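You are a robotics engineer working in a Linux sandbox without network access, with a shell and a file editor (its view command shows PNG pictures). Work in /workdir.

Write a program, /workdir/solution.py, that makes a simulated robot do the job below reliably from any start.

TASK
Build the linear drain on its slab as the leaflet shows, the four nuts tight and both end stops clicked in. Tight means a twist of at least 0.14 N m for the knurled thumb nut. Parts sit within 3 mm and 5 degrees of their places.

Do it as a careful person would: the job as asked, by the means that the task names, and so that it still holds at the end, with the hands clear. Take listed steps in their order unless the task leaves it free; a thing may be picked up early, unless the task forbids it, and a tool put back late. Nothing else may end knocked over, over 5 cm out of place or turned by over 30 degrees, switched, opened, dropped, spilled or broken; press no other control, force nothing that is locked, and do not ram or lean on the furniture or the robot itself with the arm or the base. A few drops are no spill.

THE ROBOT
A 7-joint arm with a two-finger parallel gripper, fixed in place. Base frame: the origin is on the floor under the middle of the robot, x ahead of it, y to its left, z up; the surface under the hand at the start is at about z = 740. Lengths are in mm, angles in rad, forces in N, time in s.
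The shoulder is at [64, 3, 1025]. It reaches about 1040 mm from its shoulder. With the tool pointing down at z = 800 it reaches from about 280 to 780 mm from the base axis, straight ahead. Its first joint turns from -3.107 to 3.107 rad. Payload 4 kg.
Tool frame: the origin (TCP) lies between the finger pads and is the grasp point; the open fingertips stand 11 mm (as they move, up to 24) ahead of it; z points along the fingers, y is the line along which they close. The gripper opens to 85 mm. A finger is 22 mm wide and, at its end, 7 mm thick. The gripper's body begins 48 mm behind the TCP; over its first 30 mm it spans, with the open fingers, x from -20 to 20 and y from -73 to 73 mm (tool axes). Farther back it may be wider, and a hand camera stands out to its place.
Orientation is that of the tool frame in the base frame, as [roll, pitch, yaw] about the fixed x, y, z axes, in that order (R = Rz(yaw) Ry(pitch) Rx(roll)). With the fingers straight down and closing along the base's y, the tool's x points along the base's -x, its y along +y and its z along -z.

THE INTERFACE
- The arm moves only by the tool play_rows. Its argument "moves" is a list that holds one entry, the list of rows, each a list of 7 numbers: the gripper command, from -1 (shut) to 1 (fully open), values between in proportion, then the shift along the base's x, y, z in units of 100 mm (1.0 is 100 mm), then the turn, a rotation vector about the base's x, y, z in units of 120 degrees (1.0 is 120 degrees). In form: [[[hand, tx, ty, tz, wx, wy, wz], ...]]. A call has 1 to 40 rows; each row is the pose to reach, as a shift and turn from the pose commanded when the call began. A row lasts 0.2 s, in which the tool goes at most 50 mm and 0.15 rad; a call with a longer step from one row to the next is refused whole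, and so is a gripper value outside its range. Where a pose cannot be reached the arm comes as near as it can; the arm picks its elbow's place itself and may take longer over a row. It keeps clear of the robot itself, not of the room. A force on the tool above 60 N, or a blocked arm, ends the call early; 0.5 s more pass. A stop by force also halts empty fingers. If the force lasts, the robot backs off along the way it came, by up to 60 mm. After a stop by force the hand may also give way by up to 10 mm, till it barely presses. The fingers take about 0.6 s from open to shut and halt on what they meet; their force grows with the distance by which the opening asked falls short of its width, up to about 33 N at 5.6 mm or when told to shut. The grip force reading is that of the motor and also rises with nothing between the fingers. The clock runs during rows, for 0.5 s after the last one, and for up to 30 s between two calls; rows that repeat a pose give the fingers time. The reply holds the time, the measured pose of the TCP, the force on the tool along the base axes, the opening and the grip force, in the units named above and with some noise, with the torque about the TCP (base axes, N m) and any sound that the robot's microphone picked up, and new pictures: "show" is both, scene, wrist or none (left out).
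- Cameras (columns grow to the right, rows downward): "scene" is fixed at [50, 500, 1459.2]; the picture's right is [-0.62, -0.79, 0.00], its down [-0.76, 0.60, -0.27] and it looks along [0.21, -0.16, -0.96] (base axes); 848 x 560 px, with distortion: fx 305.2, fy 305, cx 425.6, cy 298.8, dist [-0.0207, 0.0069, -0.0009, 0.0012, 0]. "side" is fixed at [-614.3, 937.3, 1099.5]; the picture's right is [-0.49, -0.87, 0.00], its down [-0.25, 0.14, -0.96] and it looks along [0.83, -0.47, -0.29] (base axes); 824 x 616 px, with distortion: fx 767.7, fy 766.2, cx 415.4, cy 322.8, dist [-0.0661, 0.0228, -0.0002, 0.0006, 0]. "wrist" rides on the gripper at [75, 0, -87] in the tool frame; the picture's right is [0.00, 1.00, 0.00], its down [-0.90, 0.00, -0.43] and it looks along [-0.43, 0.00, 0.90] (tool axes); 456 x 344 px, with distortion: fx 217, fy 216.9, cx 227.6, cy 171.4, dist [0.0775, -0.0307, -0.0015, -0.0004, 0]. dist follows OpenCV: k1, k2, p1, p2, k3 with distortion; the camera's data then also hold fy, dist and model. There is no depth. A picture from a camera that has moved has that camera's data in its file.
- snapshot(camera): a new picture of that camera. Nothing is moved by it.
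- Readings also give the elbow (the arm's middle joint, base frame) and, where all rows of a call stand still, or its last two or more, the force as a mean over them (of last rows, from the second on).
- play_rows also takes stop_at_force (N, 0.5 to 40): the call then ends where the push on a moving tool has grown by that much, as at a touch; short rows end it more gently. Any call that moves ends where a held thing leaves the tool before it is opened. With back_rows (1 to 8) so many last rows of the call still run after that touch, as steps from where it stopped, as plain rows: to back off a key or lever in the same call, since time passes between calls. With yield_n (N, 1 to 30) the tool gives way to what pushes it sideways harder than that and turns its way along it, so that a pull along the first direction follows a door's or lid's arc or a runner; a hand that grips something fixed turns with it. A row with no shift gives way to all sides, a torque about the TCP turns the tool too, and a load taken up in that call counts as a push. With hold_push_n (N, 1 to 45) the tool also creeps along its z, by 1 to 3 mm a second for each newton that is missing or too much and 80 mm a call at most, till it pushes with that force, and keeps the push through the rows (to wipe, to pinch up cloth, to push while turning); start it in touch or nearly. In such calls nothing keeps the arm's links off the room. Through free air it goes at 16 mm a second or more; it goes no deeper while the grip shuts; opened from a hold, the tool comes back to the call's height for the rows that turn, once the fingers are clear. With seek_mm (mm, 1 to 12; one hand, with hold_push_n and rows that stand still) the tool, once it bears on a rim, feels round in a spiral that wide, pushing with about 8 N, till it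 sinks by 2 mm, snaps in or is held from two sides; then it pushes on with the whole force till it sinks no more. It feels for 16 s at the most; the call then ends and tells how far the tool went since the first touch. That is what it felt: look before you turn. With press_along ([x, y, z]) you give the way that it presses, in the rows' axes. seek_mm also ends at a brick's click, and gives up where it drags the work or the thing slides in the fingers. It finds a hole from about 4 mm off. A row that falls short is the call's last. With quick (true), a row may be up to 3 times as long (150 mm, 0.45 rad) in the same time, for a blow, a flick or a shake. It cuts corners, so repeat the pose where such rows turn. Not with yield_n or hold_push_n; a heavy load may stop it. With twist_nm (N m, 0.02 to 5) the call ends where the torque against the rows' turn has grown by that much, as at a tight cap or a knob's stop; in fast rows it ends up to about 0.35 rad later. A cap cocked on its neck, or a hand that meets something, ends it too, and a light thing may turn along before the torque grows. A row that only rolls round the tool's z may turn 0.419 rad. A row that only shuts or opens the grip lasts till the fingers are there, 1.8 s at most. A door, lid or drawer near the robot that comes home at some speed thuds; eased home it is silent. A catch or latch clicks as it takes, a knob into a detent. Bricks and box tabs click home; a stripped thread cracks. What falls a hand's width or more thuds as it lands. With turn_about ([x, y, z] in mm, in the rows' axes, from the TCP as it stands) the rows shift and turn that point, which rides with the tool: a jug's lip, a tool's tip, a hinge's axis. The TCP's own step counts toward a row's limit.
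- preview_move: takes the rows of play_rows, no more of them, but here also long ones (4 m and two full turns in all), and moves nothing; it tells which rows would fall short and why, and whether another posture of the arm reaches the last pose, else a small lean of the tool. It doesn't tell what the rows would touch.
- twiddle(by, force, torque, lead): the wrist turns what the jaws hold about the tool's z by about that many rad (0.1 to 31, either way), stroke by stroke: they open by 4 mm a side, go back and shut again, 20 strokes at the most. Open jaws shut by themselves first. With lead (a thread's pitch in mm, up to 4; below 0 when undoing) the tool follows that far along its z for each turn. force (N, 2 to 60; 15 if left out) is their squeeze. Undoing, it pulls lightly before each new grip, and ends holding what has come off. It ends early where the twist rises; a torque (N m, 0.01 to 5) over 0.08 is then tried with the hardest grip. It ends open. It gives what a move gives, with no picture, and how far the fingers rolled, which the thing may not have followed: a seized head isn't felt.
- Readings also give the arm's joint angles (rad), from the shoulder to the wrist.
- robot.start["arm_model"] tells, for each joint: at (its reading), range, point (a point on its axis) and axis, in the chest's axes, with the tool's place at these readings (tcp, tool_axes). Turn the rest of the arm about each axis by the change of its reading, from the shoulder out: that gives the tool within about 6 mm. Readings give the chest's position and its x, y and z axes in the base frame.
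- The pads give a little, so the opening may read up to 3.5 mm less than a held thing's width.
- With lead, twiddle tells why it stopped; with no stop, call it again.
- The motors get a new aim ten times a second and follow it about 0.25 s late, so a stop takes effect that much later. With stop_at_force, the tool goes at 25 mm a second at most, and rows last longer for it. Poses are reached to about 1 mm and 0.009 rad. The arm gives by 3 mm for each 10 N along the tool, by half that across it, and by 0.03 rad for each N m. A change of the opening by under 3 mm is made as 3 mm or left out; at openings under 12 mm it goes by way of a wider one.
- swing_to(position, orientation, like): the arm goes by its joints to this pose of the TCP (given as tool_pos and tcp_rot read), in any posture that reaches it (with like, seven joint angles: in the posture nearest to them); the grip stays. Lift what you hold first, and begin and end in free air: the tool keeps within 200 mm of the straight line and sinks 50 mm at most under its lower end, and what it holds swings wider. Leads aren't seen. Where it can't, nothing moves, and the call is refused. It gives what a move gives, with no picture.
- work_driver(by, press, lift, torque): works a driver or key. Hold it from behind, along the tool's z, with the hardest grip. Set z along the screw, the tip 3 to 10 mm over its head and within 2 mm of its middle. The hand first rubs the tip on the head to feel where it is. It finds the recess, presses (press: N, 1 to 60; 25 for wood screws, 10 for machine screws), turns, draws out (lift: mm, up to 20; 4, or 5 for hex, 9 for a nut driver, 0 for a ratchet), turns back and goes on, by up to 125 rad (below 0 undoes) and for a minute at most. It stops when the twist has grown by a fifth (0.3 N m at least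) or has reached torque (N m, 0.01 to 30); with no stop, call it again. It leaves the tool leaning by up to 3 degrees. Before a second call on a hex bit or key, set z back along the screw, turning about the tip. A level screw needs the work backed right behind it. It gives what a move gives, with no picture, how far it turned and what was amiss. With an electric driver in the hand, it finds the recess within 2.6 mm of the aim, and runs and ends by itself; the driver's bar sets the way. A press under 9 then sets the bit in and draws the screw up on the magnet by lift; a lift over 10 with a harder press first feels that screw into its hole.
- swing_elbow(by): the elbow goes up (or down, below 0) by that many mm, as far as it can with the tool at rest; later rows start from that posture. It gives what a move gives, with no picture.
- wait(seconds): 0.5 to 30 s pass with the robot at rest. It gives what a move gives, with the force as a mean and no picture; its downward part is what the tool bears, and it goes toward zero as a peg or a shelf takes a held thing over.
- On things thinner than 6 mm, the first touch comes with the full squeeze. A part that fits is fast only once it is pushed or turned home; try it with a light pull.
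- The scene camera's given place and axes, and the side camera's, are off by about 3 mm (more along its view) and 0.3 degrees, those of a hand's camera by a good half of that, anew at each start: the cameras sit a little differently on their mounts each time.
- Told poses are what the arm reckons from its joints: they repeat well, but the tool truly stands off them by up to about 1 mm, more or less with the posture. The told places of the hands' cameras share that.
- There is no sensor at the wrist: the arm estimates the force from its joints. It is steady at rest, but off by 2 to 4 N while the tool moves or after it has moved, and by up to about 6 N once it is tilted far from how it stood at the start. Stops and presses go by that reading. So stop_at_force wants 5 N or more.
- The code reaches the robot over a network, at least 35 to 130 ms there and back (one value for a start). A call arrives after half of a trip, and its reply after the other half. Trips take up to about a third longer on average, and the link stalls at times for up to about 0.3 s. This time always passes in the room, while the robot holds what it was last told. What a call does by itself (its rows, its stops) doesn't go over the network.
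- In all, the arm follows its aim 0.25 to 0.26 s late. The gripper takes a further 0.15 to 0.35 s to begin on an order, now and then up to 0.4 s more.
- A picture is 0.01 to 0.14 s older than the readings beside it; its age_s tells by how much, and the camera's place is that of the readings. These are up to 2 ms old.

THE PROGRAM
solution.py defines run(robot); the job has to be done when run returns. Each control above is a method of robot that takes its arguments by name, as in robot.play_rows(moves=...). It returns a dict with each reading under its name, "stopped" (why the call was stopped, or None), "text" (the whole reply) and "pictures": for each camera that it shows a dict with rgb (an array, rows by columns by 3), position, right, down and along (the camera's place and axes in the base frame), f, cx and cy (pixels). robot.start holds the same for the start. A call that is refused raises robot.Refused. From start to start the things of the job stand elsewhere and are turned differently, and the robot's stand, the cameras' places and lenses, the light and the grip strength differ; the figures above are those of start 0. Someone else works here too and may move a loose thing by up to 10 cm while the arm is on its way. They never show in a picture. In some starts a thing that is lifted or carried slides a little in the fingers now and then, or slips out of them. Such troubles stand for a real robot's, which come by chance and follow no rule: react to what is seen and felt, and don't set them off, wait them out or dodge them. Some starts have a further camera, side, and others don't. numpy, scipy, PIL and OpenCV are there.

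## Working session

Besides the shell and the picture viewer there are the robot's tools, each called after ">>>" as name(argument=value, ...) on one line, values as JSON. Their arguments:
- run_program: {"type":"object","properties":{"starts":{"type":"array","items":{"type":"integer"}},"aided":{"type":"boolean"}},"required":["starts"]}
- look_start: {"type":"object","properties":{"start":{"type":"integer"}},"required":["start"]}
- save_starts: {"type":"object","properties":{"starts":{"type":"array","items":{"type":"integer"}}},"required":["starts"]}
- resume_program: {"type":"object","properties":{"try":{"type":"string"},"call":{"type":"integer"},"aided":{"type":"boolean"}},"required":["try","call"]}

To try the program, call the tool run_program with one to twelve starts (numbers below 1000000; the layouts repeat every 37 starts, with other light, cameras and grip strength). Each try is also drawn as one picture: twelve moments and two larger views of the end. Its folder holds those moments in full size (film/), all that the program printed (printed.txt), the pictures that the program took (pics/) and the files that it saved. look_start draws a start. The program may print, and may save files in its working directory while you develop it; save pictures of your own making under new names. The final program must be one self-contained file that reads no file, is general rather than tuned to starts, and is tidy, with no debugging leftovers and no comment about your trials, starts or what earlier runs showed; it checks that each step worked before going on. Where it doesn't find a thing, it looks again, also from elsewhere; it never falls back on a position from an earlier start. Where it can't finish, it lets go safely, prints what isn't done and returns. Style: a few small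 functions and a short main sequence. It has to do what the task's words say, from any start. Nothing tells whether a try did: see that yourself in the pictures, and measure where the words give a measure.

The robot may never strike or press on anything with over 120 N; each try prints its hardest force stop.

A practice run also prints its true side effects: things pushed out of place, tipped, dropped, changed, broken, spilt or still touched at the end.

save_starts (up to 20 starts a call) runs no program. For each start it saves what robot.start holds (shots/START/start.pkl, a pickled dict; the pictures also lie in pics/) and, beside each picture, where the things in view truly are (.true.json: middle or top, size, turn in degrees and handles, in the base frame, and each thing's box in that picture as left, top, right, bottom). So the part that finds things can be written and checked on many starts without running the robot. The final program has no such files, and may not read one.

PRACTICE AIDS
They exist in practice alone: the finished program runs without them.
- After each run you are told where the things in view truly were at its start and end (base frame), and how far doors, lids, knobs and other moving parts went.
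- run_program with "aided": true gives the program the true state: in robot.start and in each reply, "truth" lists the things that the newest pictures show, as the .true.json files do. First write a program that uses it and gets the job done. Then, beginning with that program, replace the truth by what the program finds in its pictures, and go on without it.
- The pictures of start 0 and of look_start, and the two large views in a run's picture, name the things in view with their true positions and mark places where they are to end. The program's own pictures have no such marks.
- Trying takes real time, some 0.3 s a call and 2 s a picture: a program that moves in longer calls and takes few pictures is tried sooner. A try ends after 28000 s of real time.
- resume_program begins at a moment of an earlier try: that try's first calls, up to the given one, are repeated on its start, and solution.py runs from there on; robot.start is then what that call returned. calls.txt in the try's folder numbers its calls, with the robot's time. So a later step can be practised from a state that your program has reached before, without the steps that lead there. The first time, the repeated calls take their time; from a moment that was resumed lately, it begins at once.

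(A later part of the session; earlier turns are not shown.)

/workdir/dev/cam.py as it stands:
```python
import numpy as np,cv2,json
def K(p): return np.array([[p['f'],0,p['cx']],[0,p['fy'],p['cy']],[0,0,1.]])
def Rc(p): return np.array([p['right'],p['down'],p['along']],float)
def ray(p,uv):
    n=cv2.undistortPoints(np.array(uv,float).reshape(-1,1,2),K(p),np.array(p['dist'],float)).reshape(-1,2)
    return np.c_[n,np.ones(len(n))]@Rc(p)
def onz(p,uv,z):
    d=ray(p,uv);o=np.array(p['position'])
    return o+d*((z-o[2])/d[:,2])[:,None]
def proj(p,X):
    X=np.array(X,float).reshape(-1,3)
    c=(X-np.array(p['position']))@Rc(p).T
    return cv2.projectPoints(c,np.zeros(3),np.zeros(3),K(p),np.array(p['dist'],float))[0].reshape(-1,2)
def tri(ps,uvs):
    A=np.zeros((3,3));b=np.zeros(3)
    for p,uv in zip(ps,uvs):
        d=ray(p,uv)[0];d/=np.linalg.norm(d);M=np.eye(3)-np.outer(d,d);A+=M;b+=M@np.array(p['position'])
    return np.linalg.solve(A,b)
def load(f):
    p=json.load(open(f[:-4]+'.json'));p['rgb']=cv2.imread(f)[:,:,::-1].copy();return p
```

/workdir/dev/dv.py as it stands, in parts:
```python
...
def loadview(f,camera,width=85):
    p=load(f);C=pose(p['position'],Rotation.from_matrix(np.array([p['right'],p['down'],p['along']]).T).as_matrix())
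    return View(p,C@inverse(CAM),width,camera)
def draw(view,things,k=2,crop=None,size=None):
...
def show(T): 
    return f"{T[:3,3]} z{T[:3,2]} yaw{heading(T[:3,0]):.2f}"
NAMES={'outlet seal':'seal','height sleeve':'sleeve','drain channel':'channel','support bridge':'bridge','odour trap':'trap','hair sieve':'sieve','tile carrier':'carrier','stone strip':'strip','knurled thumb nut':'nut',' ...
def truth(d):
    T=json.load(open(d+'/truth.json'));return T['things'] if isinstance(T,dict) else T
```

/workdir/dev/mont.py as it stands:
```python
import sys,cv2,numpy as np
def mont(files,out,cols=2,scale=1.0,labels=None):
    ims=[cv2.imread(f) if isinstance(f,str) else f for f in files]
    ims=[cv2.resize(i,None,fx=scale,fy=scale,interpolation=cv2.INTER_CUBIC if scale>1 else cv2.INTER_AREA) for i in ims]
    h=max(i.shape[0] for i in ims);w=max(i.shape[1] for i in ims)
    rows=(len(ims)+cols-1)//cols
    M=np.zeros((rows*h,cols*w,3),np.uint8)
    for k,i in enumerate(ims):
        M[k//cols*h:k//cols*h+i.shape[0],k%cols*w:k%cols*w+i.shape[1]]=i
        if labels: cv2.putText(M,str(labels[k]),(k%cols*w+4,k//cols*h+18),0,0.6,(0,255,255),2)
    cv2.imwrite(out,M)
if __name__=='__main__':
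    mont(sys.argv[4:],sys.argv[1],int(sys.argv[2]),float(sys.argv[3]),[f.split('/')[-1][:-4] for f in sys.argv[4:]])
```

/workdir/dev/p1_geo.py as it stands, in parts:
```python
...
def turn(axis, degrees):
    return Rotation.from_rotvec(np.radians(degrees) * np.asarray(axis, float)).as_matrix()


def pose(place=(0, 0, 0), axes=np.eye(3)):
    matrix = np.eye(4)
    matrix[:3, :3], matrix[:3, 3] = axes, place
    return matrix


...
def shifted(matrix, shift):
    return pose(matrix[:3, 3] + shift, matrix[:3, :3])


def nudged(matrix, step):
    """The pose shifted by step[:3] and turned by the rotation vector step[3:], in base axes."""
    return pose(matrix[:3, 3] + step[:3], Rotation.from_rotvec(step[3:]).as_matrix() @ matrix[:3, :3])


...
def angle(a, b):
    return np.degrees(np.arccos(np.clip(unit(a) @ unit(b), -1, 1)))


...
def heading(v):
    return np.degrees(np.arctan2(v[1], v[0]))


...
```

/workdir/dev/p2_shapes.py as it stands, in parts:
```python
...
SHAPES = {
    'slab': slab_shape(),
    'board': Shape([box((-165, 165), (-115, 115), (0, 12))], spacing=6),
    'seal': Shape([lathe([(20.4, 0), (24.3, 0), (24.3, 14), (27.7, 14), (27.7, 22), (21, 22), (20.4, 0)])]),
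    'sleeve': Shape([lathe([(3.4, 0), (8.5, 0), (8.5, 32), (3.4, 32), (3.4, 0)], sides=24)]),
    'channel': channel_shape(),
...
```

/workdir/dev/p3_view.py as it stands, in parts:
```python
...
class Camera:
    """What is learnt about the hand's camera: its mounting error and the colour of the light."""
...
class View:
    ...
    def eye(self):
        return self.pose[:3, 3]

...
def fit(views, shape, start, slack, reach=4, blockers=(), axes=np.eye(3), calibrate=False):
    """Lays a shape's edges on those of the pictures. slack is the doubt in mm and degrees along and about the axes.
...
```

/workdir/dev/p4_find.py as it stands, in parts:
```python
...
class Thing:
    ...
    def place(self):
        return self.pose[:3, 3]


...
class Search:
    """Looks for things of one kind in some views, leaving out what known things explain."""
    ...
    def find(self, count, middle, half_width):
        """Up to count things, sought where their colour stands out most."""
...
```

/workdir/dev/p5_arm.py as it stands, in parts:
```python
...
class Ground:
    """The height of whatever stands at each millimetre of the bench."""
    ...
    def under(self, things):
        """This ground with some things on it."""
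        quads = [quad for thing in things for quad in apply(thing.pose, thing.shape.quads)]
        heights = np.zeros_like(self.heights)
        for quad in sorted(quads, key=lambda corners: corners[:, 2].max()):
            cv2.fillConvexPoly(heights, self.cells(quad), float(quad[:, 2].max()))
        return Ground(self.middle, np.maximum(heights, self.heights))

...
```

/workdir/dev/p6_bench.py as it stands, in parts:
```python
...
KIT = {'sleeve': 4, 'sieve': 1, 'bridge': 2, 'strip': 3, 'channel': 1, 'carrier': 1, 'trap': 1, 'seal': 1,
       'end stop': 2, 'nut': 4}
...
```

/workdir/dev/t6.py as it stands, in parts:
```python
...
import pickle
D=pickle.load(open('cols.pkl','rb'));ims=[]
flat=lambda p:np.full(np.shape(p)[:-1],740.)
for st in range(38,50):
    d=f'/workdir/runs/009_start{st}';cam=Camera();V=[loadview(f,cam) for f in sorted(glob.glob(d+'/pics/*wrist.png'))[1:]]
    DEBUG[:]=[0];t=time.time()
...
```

View /workdir/dev/m1.png

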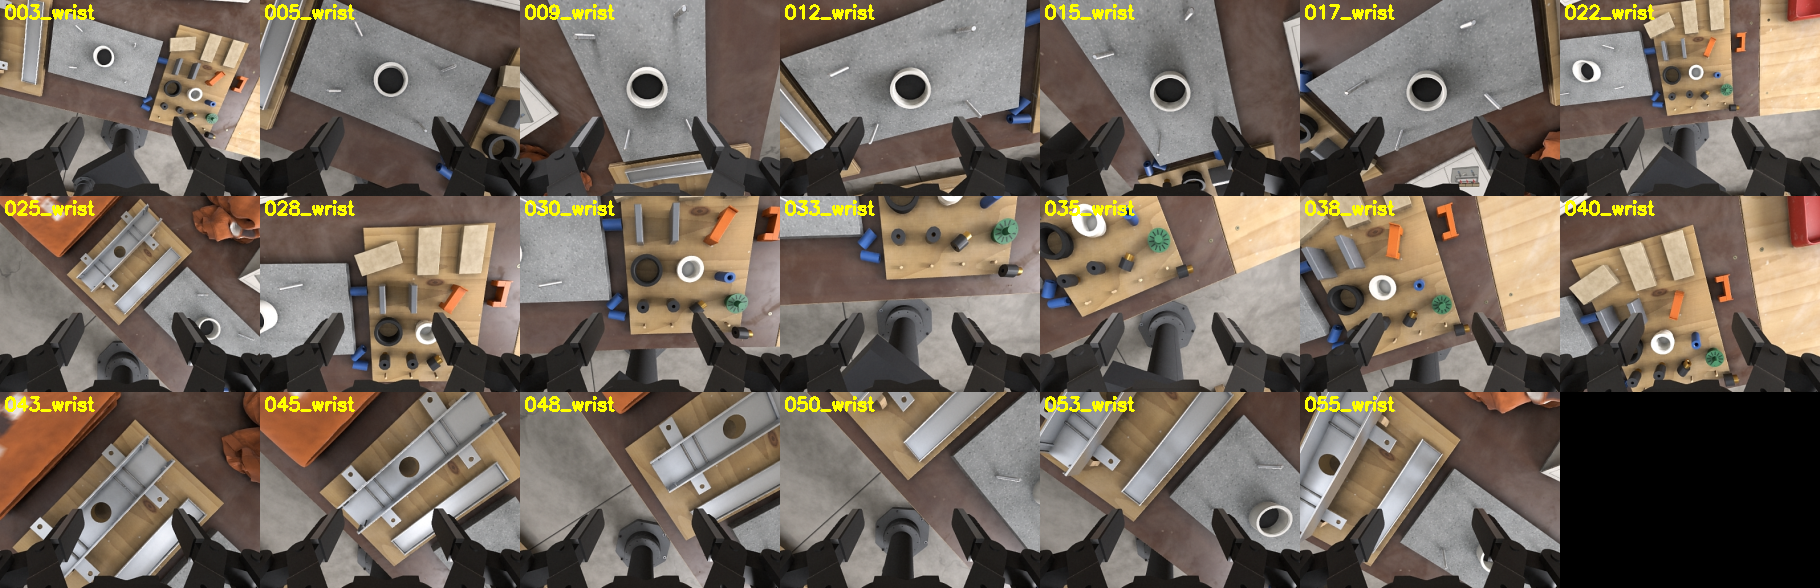

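```bash
cd /workdir/dev; cat > t8.py <<'E'
import os; os.environ['OMP_NUM_THREADS']=os.environ['OPENBLAS_NUM_THREADS']='1'
from dv import *
from p6_bench import *
import pickle
from multiprocessing import Pool
D=pickle.load(open('cols.pkl','rb'))
def one(st):
    DEV.out=None;os.makedirs(f'/tmp/o{st}',exist_ok=True);os.chdir(f'/tmp/o{st}');open('log.txt','w')
    d=f'/workdir/runs/009_start{st}';cam=Camera();V=[loadview(f,cam) for f in sorted(glob.glob(d+'/pics/*wrist.png'))[1:]]
    cam.grey=D[st]['grey'];slab=Thing('slab',D[st]['slab']);slab.pose=pose(np.r_[slab.place[:2],760],turn(Z,-45));t=time.time()
    for r in (8,4,2): slab.pose=fit(V,slab.shape,slab.pose,(9,9,.3,.05,.05,3),r,calibrate=True)[0]
    boards=Search(V,'board',Ground(slab.place),[slab]).find(2,slab.place,550)
    for b in boards: b.pose=pose(np.r_[b.place[:2],746],turn(Z,heading(b.pose[:3,0])))
    g=Ground(slab.place).under([slab]+boards);found=[]
    for k,n in KIT.items(): found+=Search(V,k,g,[slab]+boards+found).find(n,slab.place,520)
    out=[f'== {st} {time.time()-t:.0f}s boards {len(boards)} missing '+str({k:n-sum(f.kind==k for f in found) for k,n in KIT.items() if n>sum(f.kind==k for f in found)})]
    for tr in truth(d):
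        c=[f for f in found if f.kind==NAMES[tr['name']]]
        if not c: continue
        f=min(c,key=lambda f:np.linalg.norm(f.place-tr['centre']));e=f.place-tr['centre'];tl=angle(f.pose[:3,2],Z)
        if f.kind in('sleeve','strip'): tl=min(tl,180-tl)
        if np.abs(e).max()>4 or abs(tl-tr['tilt'])>7: out.append(f"  {f} err {e.round(1)} tilt {tl:.0f}/{tr['tilt']}")
    out.append('  '+' '.join(f"{k[:3]}:"+','.join(f'{f.score:.2f}' for f in found if f.kind==k) for k in KIT))
    rej=[(l.split()[1],float(l.split('s')[-1].strip('>\n'))) for l in open('log.txt')]
    out.append('  rej '+str([r for r in rej if .35<r[1]<=.5]))
    cv2.imwrite(f'/tmp/o{st}.png',draw(V[4],[(f.shape,f.pose) for f in found],2)[:520,200:800])
    return '\n'.join(out)
sts=[int(a) for a in sys.argv[1:]] or range(38,50)
with Pool(2) as p:
    for r in p.imap(one,sts): print(r)
mont([f'/tmp/o{s}.png' for s in sts],'m1.png',3)
E
python3 t8.py
```

```text
== 38 22s boards 2 missing {'channel': 1, 'seal': 1}
  <sleeve [423.9  71.7 770.2] z[0.02 0.01 1.  ] x-0.3 s0.88> err [-0.1  4.7  2.2] tilt 1/0
  <sleeve [603.3  37.3 756.5] z[ 0.03 -0.02  1.  ] x-0.2 s0.77> err [-0.7  4.3  0.5] tilt 2/0
  <bridge [631.9 121.7 767.1] z[-0.02 -0.01  1.  ] x135.4 s0.89> err [-0.1  4.7  1.1] tilt 2/0
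  <sieve [576.1  78.4 767.5] z[-0.06  0.04  1.  ] x101.1 s0.86> err [0.1 4.4 0.5] tilt 4/0
  <strip [575.7 290.3 758.2] z[-0.01  0.01  1.  ] x44.9 s0.98> err [-0.3  4.3  0.2] tilt 1/0
  <strip [628.7 237.5 758.6] z[-0.01 -0.    1.  ] x45.1 s0.98> err [-0.3  4.5  0.6] tilt 1/0
  <strip [681.9 184.7 758.3] z[-0.   -0.01  1.  ] x45.3 s0.99> err [-0.1  4.7  0.3] tilt 1/0
  <nut [417.6 143.8 767.2] z[0.02 0.01 1.  ] x-0.8 s0.77> err [-39.4  42.8   1.2] tilt 1/0
  sle:0.87,0.77,0.88,0.89 sie:0.86 bri:0.88,0.89 str:0.98,0.98,0.99 cha: car:0.92 tra:0.87 sea: end:0.71,0.74 nut:0.73,0.77,0.57,0.58
  rej [('channel', 0.39), ('channel', 0.44), ('seal', 0.46), ('seal', 0.49), ('seal', 0.46), ('seal', 0.46), ('nut', 0.36), ('nut', 0.49), ('nut', 0.45)]
== 39 25s boards 2 missing {'channel': 1}
  <seal [145.8 235.4 765.5] z[-0.01 -1.    0.09] x-99.9 s0.53> err [-254.2  -86.6    2.5] tilt 85/0
  <nut [345.4 280.6 767.3] z[0.14 0.   0.99] x1.6 s0.77> err [-1.6 -1.4  1.3] tilt 8/0
  sle:0.88,0.96,0.94,0.96 sie:0.95 bri:0.94,0.95 str:1.05,1.07,0.99 cha: car:0.98 tra:0.87 sea:0.53 end:0.63,0.59 nut:0.74,0.77,0.77,0.75
  rej [('channel', 0.47), ('channel', 0.48), ('seal', 0.48), ('seal', 0.46), ('seal', 0.38)]
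== 40 23s boards 2 missing {'channel': 1}
  <seal [115.1 302.7 765.2] z[-0.7   0.7   0.11] x121.2 s0.57> err [-319.9   16.7    2.2] tilt 83/0
  <sleeve [601.6 152.9 750.1] z[ 0.69 -0.72  0.  ] x-136.0 s0.94> err [-1.4  4.9  2.1] tilt 90/90
  <bridge [597.1 227.9 765.8] z[0.   0.01 1.  ] x135.1 s0.89> err [ 0.1  4.9 -0.2] tilt 0/0
  <trap [487.2 237.  766.9] z[ 0.05 -0.02  1.  ] x-35.8 s0.92> err [-0.8  4.   1.9] tilt 3/0
  <sieve [540.6 184.4 767.1] z[-0.01  0.    1.  ] x-133.8 s0.95> err [-0.4  4.4  0.1] tilt 0/0
  <strip [540.2 396.8 756.8] z[-0.01  0.01  1.  ] x45.2 s1.02> err [-0.8  4.8 -1.2] tilt 1/0
  <strip [593.7 343.9 756.9] z[-0.   -0.01  1.  ] x45.5 s1.04> err [-0.3  4.9 -1.1] tilt 0/0
  <strip [647.  291.  756.9] z[ 0.01 -0.01  1.  ] x45.3 s1.03> err [ 0.   5.  -1.1] tilt 1/0
  <nut [422.2 211.4 765.8] z[-0.01  0.    1.  ] x3.7 s0.74> err [ 0.2  4.4 -0.2] tilt 1/0
  sle:0.94,0.89,0.91,0.86 sie:0.95 bri:0.92,0.89 str:1.03,1.04,1.02 cha: car:0.97 tra:0.92 sea:0.57 end:0.63,0.70 nut:0.78,0.74,0.82,0.79
  rej [('channel', 0.41), ('seal', 0.46), ('seal', 0.48), ('seal', 0.41)]
== 41 22s boards 2 missing {'channel': 1, 'nut': 2}
  <seal [130.6 310.1 765.3] z[ 0.5  -0.86  0.06] x-52.9 s0.51> err [-375.4   94.1    2.3] tilt 86/0
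  <sleeve [412.2 169.3 767.8] z[0.01 0.   1.  ] x-3.7 s0.91> err [-1.8  4.3 -0.2] tilt 0/0
  <sleeve [448.1  63.2 756.3] z[0.18 0.21 0.96] x52.7 s0.83> err [-4.9  0.2  0.3] tilt 16/0
  <bridge [625.8 196.1 767.5] z[-0.04  0.    1.  ] x135.1 s0.93> err [-2.2  4.1  1.5] tilt 2/0
  <sieve [641.1  69.2 760.4] z[ 0.53 -0.54  0.65] x-51.3 s0.89> err [-1.9  4.2  1.4] tilt 49/49
  <strip [715.6 220.  758.6] z[ 0.01 -0.01  1.  ] x45.4 s0.99> err [-2.4  4.   0.6] tilt 1/0
  <nut [451.4 180.2 766.5] z[0.01 0.01 1.  ] x-27.3 s0.81> err [-1.6  4.2  0.5] tilt 1/0
  <nut [451.4 180.2 766.5] z[0.01 0.01 1.  ] x-27.3 s0.81> err [-41.6  44.2   0.5] tilt 1/0
  sle:0.83,0.95,0.91,0.87 sie:0.89 bri:0.93,0.84 str:0.97,1.00,0.99 cha: car:1.03 tra:0.89 sea:0.51 end:0.64,0.59 nut:0.75,0.81
  rej [('bridge', 0.41), ('channel', 0.37), ('channel', 0.39), ('nut', 0.47), ('nut', 0.47), ('nut', 0.45), ('nut', 0.47), ('nut', 0.38)]
== 42 20s boards 2 missing {'channel': 1}
  <seal [117.7 306.6 765.4] z[-0.71  0.7   0.12] x119.4 s0.62> err [-352.3  -15.4    2.4] tilt 83/0
  <trap [ 26.3 297.4 758.4] z[-0.61  0.77  0.18] x118.6 s0.67> err [-387.7  138.4   -0.6] tilt 80/74
  sle:1.01,0.86,0.84,0.99 sie:0.99 bri:0.91,0.95 str:1.01,1.03,0.99 cha: car:0.99 tra:0.67 sea:0.62 end:0.60,0.59 nut:0.77,0.77,0.76,0.76
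  rej [('channel', 0.38), ('trap', 0.36), ('seal', 0.47)]
== 43 23s boards 2 missing {}
  <seal [133.8 278.9 765.6] z[-0.6   0.8   0.08] x121.8 s0.55> err [-442.2   -7.1    2.6] tilt 85/0
  <nut [521.7 248.3 766.2] z[0.13 0.01 0.99] x-33.2 s0.81> err [-2.3  1.3  0.2] tilt 7/0
  sle:0.81,0.85,0.93,0.88 sie:0.93 bri:0.93,0.92 str:1.00,1.05,1.06 cha:0.96 car:1.06 tra:0.88 sea:0.55 end:0.74,0.51 nut:0.80,0.81,0.73,0.80
  rej [('nut', 0.42), ('nut', 0.49)]
== 44 22s boards 2 missing {'channel': 1}
  <seal [374.8 103.7 765.5] z[ 0.44 -0.9   0.  ] x-42.1 s0.59> err [-148.2 -163.3    2.5] tilt 90/0
  <trap [592.7 200.1 769.3] z[-0.01  0.02  1.  ] x32.4 s0.98> err [-1.3  2.1  4.3] tilt 1/0
  sle:1.00,0.92,0.95,0.98 sie:0.80 bri:0.94,0.92 str:0.79,1.00,1.01 cha: car:1.03 tra:0.98 sea:0.59 end:0.57,0.66 nut:0.87,0.82,0.84,0.82
  rej [('channel', 0.48)]
== 45 23s boards 2 missing {'channel': 1}
  <seal [116.8 302.9 765.1] z[-0.7   0.7   0.12] x121.5 s0.63> err [-318.2   16.9    2.1] tilt 83/0
  <trap [488.6 236.7 767.9] z[-0.09 -0.12  0.99] x-135.0 s0.92> err [0.6 3.7 2.9] tilt 9/0
  sle:0.87,0.76,0.91,0.97 sie:0.84 bri:0.92,0.92 str:0.98,1.00,1.01 cha: car:1.01 tra:0.92 sea:0.63 end:0.64,0.58 nut:0.81,0.78,0.78,0.76
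  rej [('channel', 0.4), ('seal', 0.47), ('seal', 0.5), ('seal', 0.47)]
== 46 22s boards 2 missing {}
  <seal [116.9 301.7 765.5] z[-0.7   0.7   0.11] x119.4 s0.60> err [-305.1  -48.3    2.5] tilt 83/0
  <channel [632.7 531.  770.7] z[ 0.02 -0.01  1.  ] x127.4 s0.52> err [ 605.7 -266.    -8.3] tilt 1/0
  <trap [479.2 300.2 767.7] z[-0.08  0.13  0.99] x134.2 s0.87> err [2.2 1.2 2.7] tilt 9/0
  sle:0.92,0.90,0.90,0.87 sie:0.89 bri:0.89,0.80 str:1.01,1.02,1.02 cha:0.52 car:1.01 tra:0.87 sea:0.60 end:0.90,0.70 nut:0.80,0.81,0.80,0.65
  rej [('seal', 0.5)]
== 47 26s boards 2 missing {'channel': 1}
  <seal [119.4 306.3 765.4] z[-0.7   0.7   0.11] x119.8 s0.59> err [-315.6   20.3    2.4] tilt 83/0
  <sleeve [343.4 157.2 746.8] z[-0.87 -0.49  0.04] x-168.5 s0.82> err [ 2.4  4.2 -1.2] tilt 88/90
  <sleeve [323.  276.4 749.7] z[-0.75  0.66  0.01] x96.4 s0.82> err [2.  4.4 1.7] tilt 89/90
  <sleeve [660.4 206.6 749. ] z[ 0.73 -0.68  0.09] x-29.7 s0.95> err [3.4 5.6 1. ] tilt 85/90
  <bridge [560.2 268.6 765.6] z[-0.02 -0.    1.  ] x135.6 s0.88> err [ 3.2  5.6 -0.4] tilt 1/0
  <bridge [600.3 229.2 765. ] z[-0.01 -0.01  1.  ] x135.5 s0.86> err [ 3.3  6.2 -1. ] tilt 1/0
  <trap [490.4 238.5 767.5] z[-0. -0.  1.] x-3.3 s0.91> err [2.4 5.5 2.5] tilt 0/0
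  <sieve [568.4 168.9 766.7] z[-0.02  0.    1.  ] x131.2 s0.82> err [ 3.4  5.9 -0.3] tilt 1/0
  <carrier [131.9 654.7 752.5] z[-0.    0.01  1.  ] x45.4 s0.87> err [-0.1  6.7 -3.5] tilt 0/0
  <strip [543.4 398.5 756.8] z[-0.   -0.01  1.  ] x45.0 s0.95> err [ 2.4  6.5 -1.2] tilt 0/0
  <strip [596.7 345.7 756.6] z[ 0.   -0.01  1.  ] x45.3 s1.00> err [ 2.7  6.7 -1.4] tilt 1/0
  <strip [650.6 292.6 756.1] z[-0.  0.  1.] x45.3 s1.00> err [ 3.6  6.6 -1.9] tilt 0/0
  <nut [385.7 251.9 766. ] z[0.02 0.   1.  ] x-57.4 s0.79> err [ 2.7  4.9 -0. ] tilt 1/0
  <nut [425.6 212.4 766.5] z[-0.01  0.05  1.  ] x86.9 s0.79> err [3.6 5.4 0.5] tilt 3/0
  sle:0.95,0.82,0.82,0.72 sie:0.82 bri:0.88,0.86 str:1.00,1.00,0.95 cha: car:0.87 tra:0.91 sea:0.59 end:0.61,0.58 nut:0.79,0.79,0.71,0.68
  rej [('channel', 0.38), ('channel', 0.39), ('nut', 0.46), ('nut', 0.48), ('nut', 0.39), ('nut', 0.38), ('nut', 0.38)]
== 48 24s boards 2 missing {'channel': 1, 'seal': 1}
  <carrier [696.  575.2 737.7] z[0.04 0.01 1.  ] x126.8 s0.80> err [ 512.  -145.8  -18.3] tilt 3/0
  <nut [450.9 316.1 766.5] z[0.13 0.01 0.99] x1.5 s0.78> err [-2.1 -0.9  0.5] tilt 8/0
  sle:0.97,0.98,0.98,0.87 sie:1.00 bri:0.92,0.96 str:1.07,1.08,1.06 cha: car:0.80 tra:0.96 sea: end:0.54,0.58 nut:0.78,0.79,0.78,0.78
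  rej [('seal', 0.43), ('seal', 0.43), ('seal', 0.42)]
== 49 27s boards 2 missing {'nut': 1}
  <seal [140.4 277.3 765.6] z[-0.61  0.79  0.08] x121.0 s0.56> err [-294.6  -79.7    2.6] tilt 85/0
  <sleeve [328.7 337.9 748.7] z[-0.51  0.86  0.03] x57.3 s0.88> err [ 4.7 -1.1  0.7] tilt 88/90
  <sleeve [457.3 451.4 749.1] z[ 0.71 -0.7  -0.  ] x139.4 s0.86> err [ 5.3 -2.6  1.1] tilt 90/90
  <sleeve [525.  245.6 769.2] z[0. 0. 1.] x2.1 s0.87> err [ 4.  -2.4  1.2] tilt 0/0
  <sleeve [349.1 360.5 747.9] z[-1.    0.03  0.02] x-112.7 s0.87> err [ 5.1 -1.5 -0.1] tilt 89/90
  <channel [ 34.7 789.3 777. ] z[ 0.01 -0.01  1.  ] x44.9 s0.92> err [ 5.7  2.3 -2. ] tilt 1/0
  <bridge [646.3 246.6 745.2] z[ 0.67 -0.74 -0.01] x-111.8 s0.89> err [ 7.3 -3.4 -2.8] tilt 90/90
  <bridge [571.4 312.8 767.8] z[ 0.02 -0.01  1.  ] x103.8 s0.86> err [ 4.4 -4.2  1.8] tilt 1/0
  <trap [493.3 300.8 766.7] z[-0.02  0.01  1.  ] x-1.6 s0.89> err [ 5.3 -3.2  1.7] tilt 1/0
  <sieve [509.6 190.7 766.6] z[-0.01 -0.    1.  ] x-3.1 s0.91> err [ 4.6 -3.3 -0.4] tilt 1/0
  <carrier [121.  703.9 753.2] z[-0.04  0.04  1.  ] x44.9 s1.06> err [ 7.   1.9 -2.8] tilt 3/0
  <strip [531.8 464.2 757.2] z[-0.04 -0.05  1.  ] x150.8 s0.91> err [ 6.8 -2.8 -0.8] tilt 4/0
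  <strip [600.8 406.7 757.7] z[ 0.02 -0.01  1.  ] x44.3 s0.94> err [ 6.8 -3.3 -0.3] tilt 1/0
  <strip [654.1 353.3 757.4] z[ 0.02 -0.    1.  ] x44.5 s0.91> err [ 7.1 -3.7 -0.6] tilt 1/0
  <nut [426.  276.  766.2] z[ 0.06 -0.02  1.  ] x2.4 s0.76> err [ 4.  -2.   0.2] tilt 3/0
  sle:0.86,0.87,0.87,0.88 sie:0.91 bri:0.86,0.89 str:0.91,0.94,0.91 cha:0.92 car:1.06 tra:0.89 sea:0.56 end:0.73,0.79 nut:0.81,0.76,0.80
  rej [('channel', 0.37), ('nut', 0.48), ('nut', 0.39), ('nut', 0.42), ('nut', 0.41)]
```

```bash
cd /workdir/dev; cat > t9.py <<'E'
from dv import *
from p4_find import *
cam=Camera();cam.error=nudged(np.eye(4),np.array([-.25,.29,-4.4,-.00215,.0019,0]));d='/workdir/runs/006_start0/pics/'
V={int(f[-13:-10]):loadview(f,cam) for f in sorted(glob.glob(d+'*wrist.png'))}
vs=[V[k] for k in V if k>=30];ims=[]
for name,c,yaw,ks in (('seal',(312.7,329,763),0,(34,35,42,32)),('trap',(382.3,267.6,765.5),0,(32,35,39,43)),('nut',(277.7,280.9,766),0,(31,34,35,32)),('end stop',(364,385,768),-45,(34,35,42,43)),('sleeve',(283,207.8,768),0,(31,32,35,39))):
    P=pose(c,turn(Z,yaw))
    if name=='end stop': P=max((fit(vs,SHAPES[name],shifted(P,(a,b,0)),(5,5,.01,.01,.01,3),4) for a in range(-12,13,4) for b in range(-12,13,4)),key=lambda r:r[1])[0]
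    P,s,n=fit(vs,SHAPES[name],P,(5,5,.01,.01,.01,3),3);print(name,show(P),round(s,2))
    ims+=[draw(V[k],[(SHAPES[name],P)],crop=SHAPES[name].radius*1.25,size=400) for k in ks]
mont(ims,'m1.png',4)
E
python3 t9.py
```

```text
seal [312.64 329.08 763.  ] z[-0.  0.  1.] yaw0.52 0.47
trap [382.49 267.46 765.5 ] z[0. 0. 1.] yaw0.28 0.41
nut [277.57 280.86 766.  ] z[ 0. -0.  1.] yaw0.21 0.51
end stop [371.64 377.22 768.  ] z[-0.  0.  1.] yaw-44.97 0.46
sleeve [283.06 207.81 768.  ] z[0. 0. 1.] yaw0.85 0.59
```

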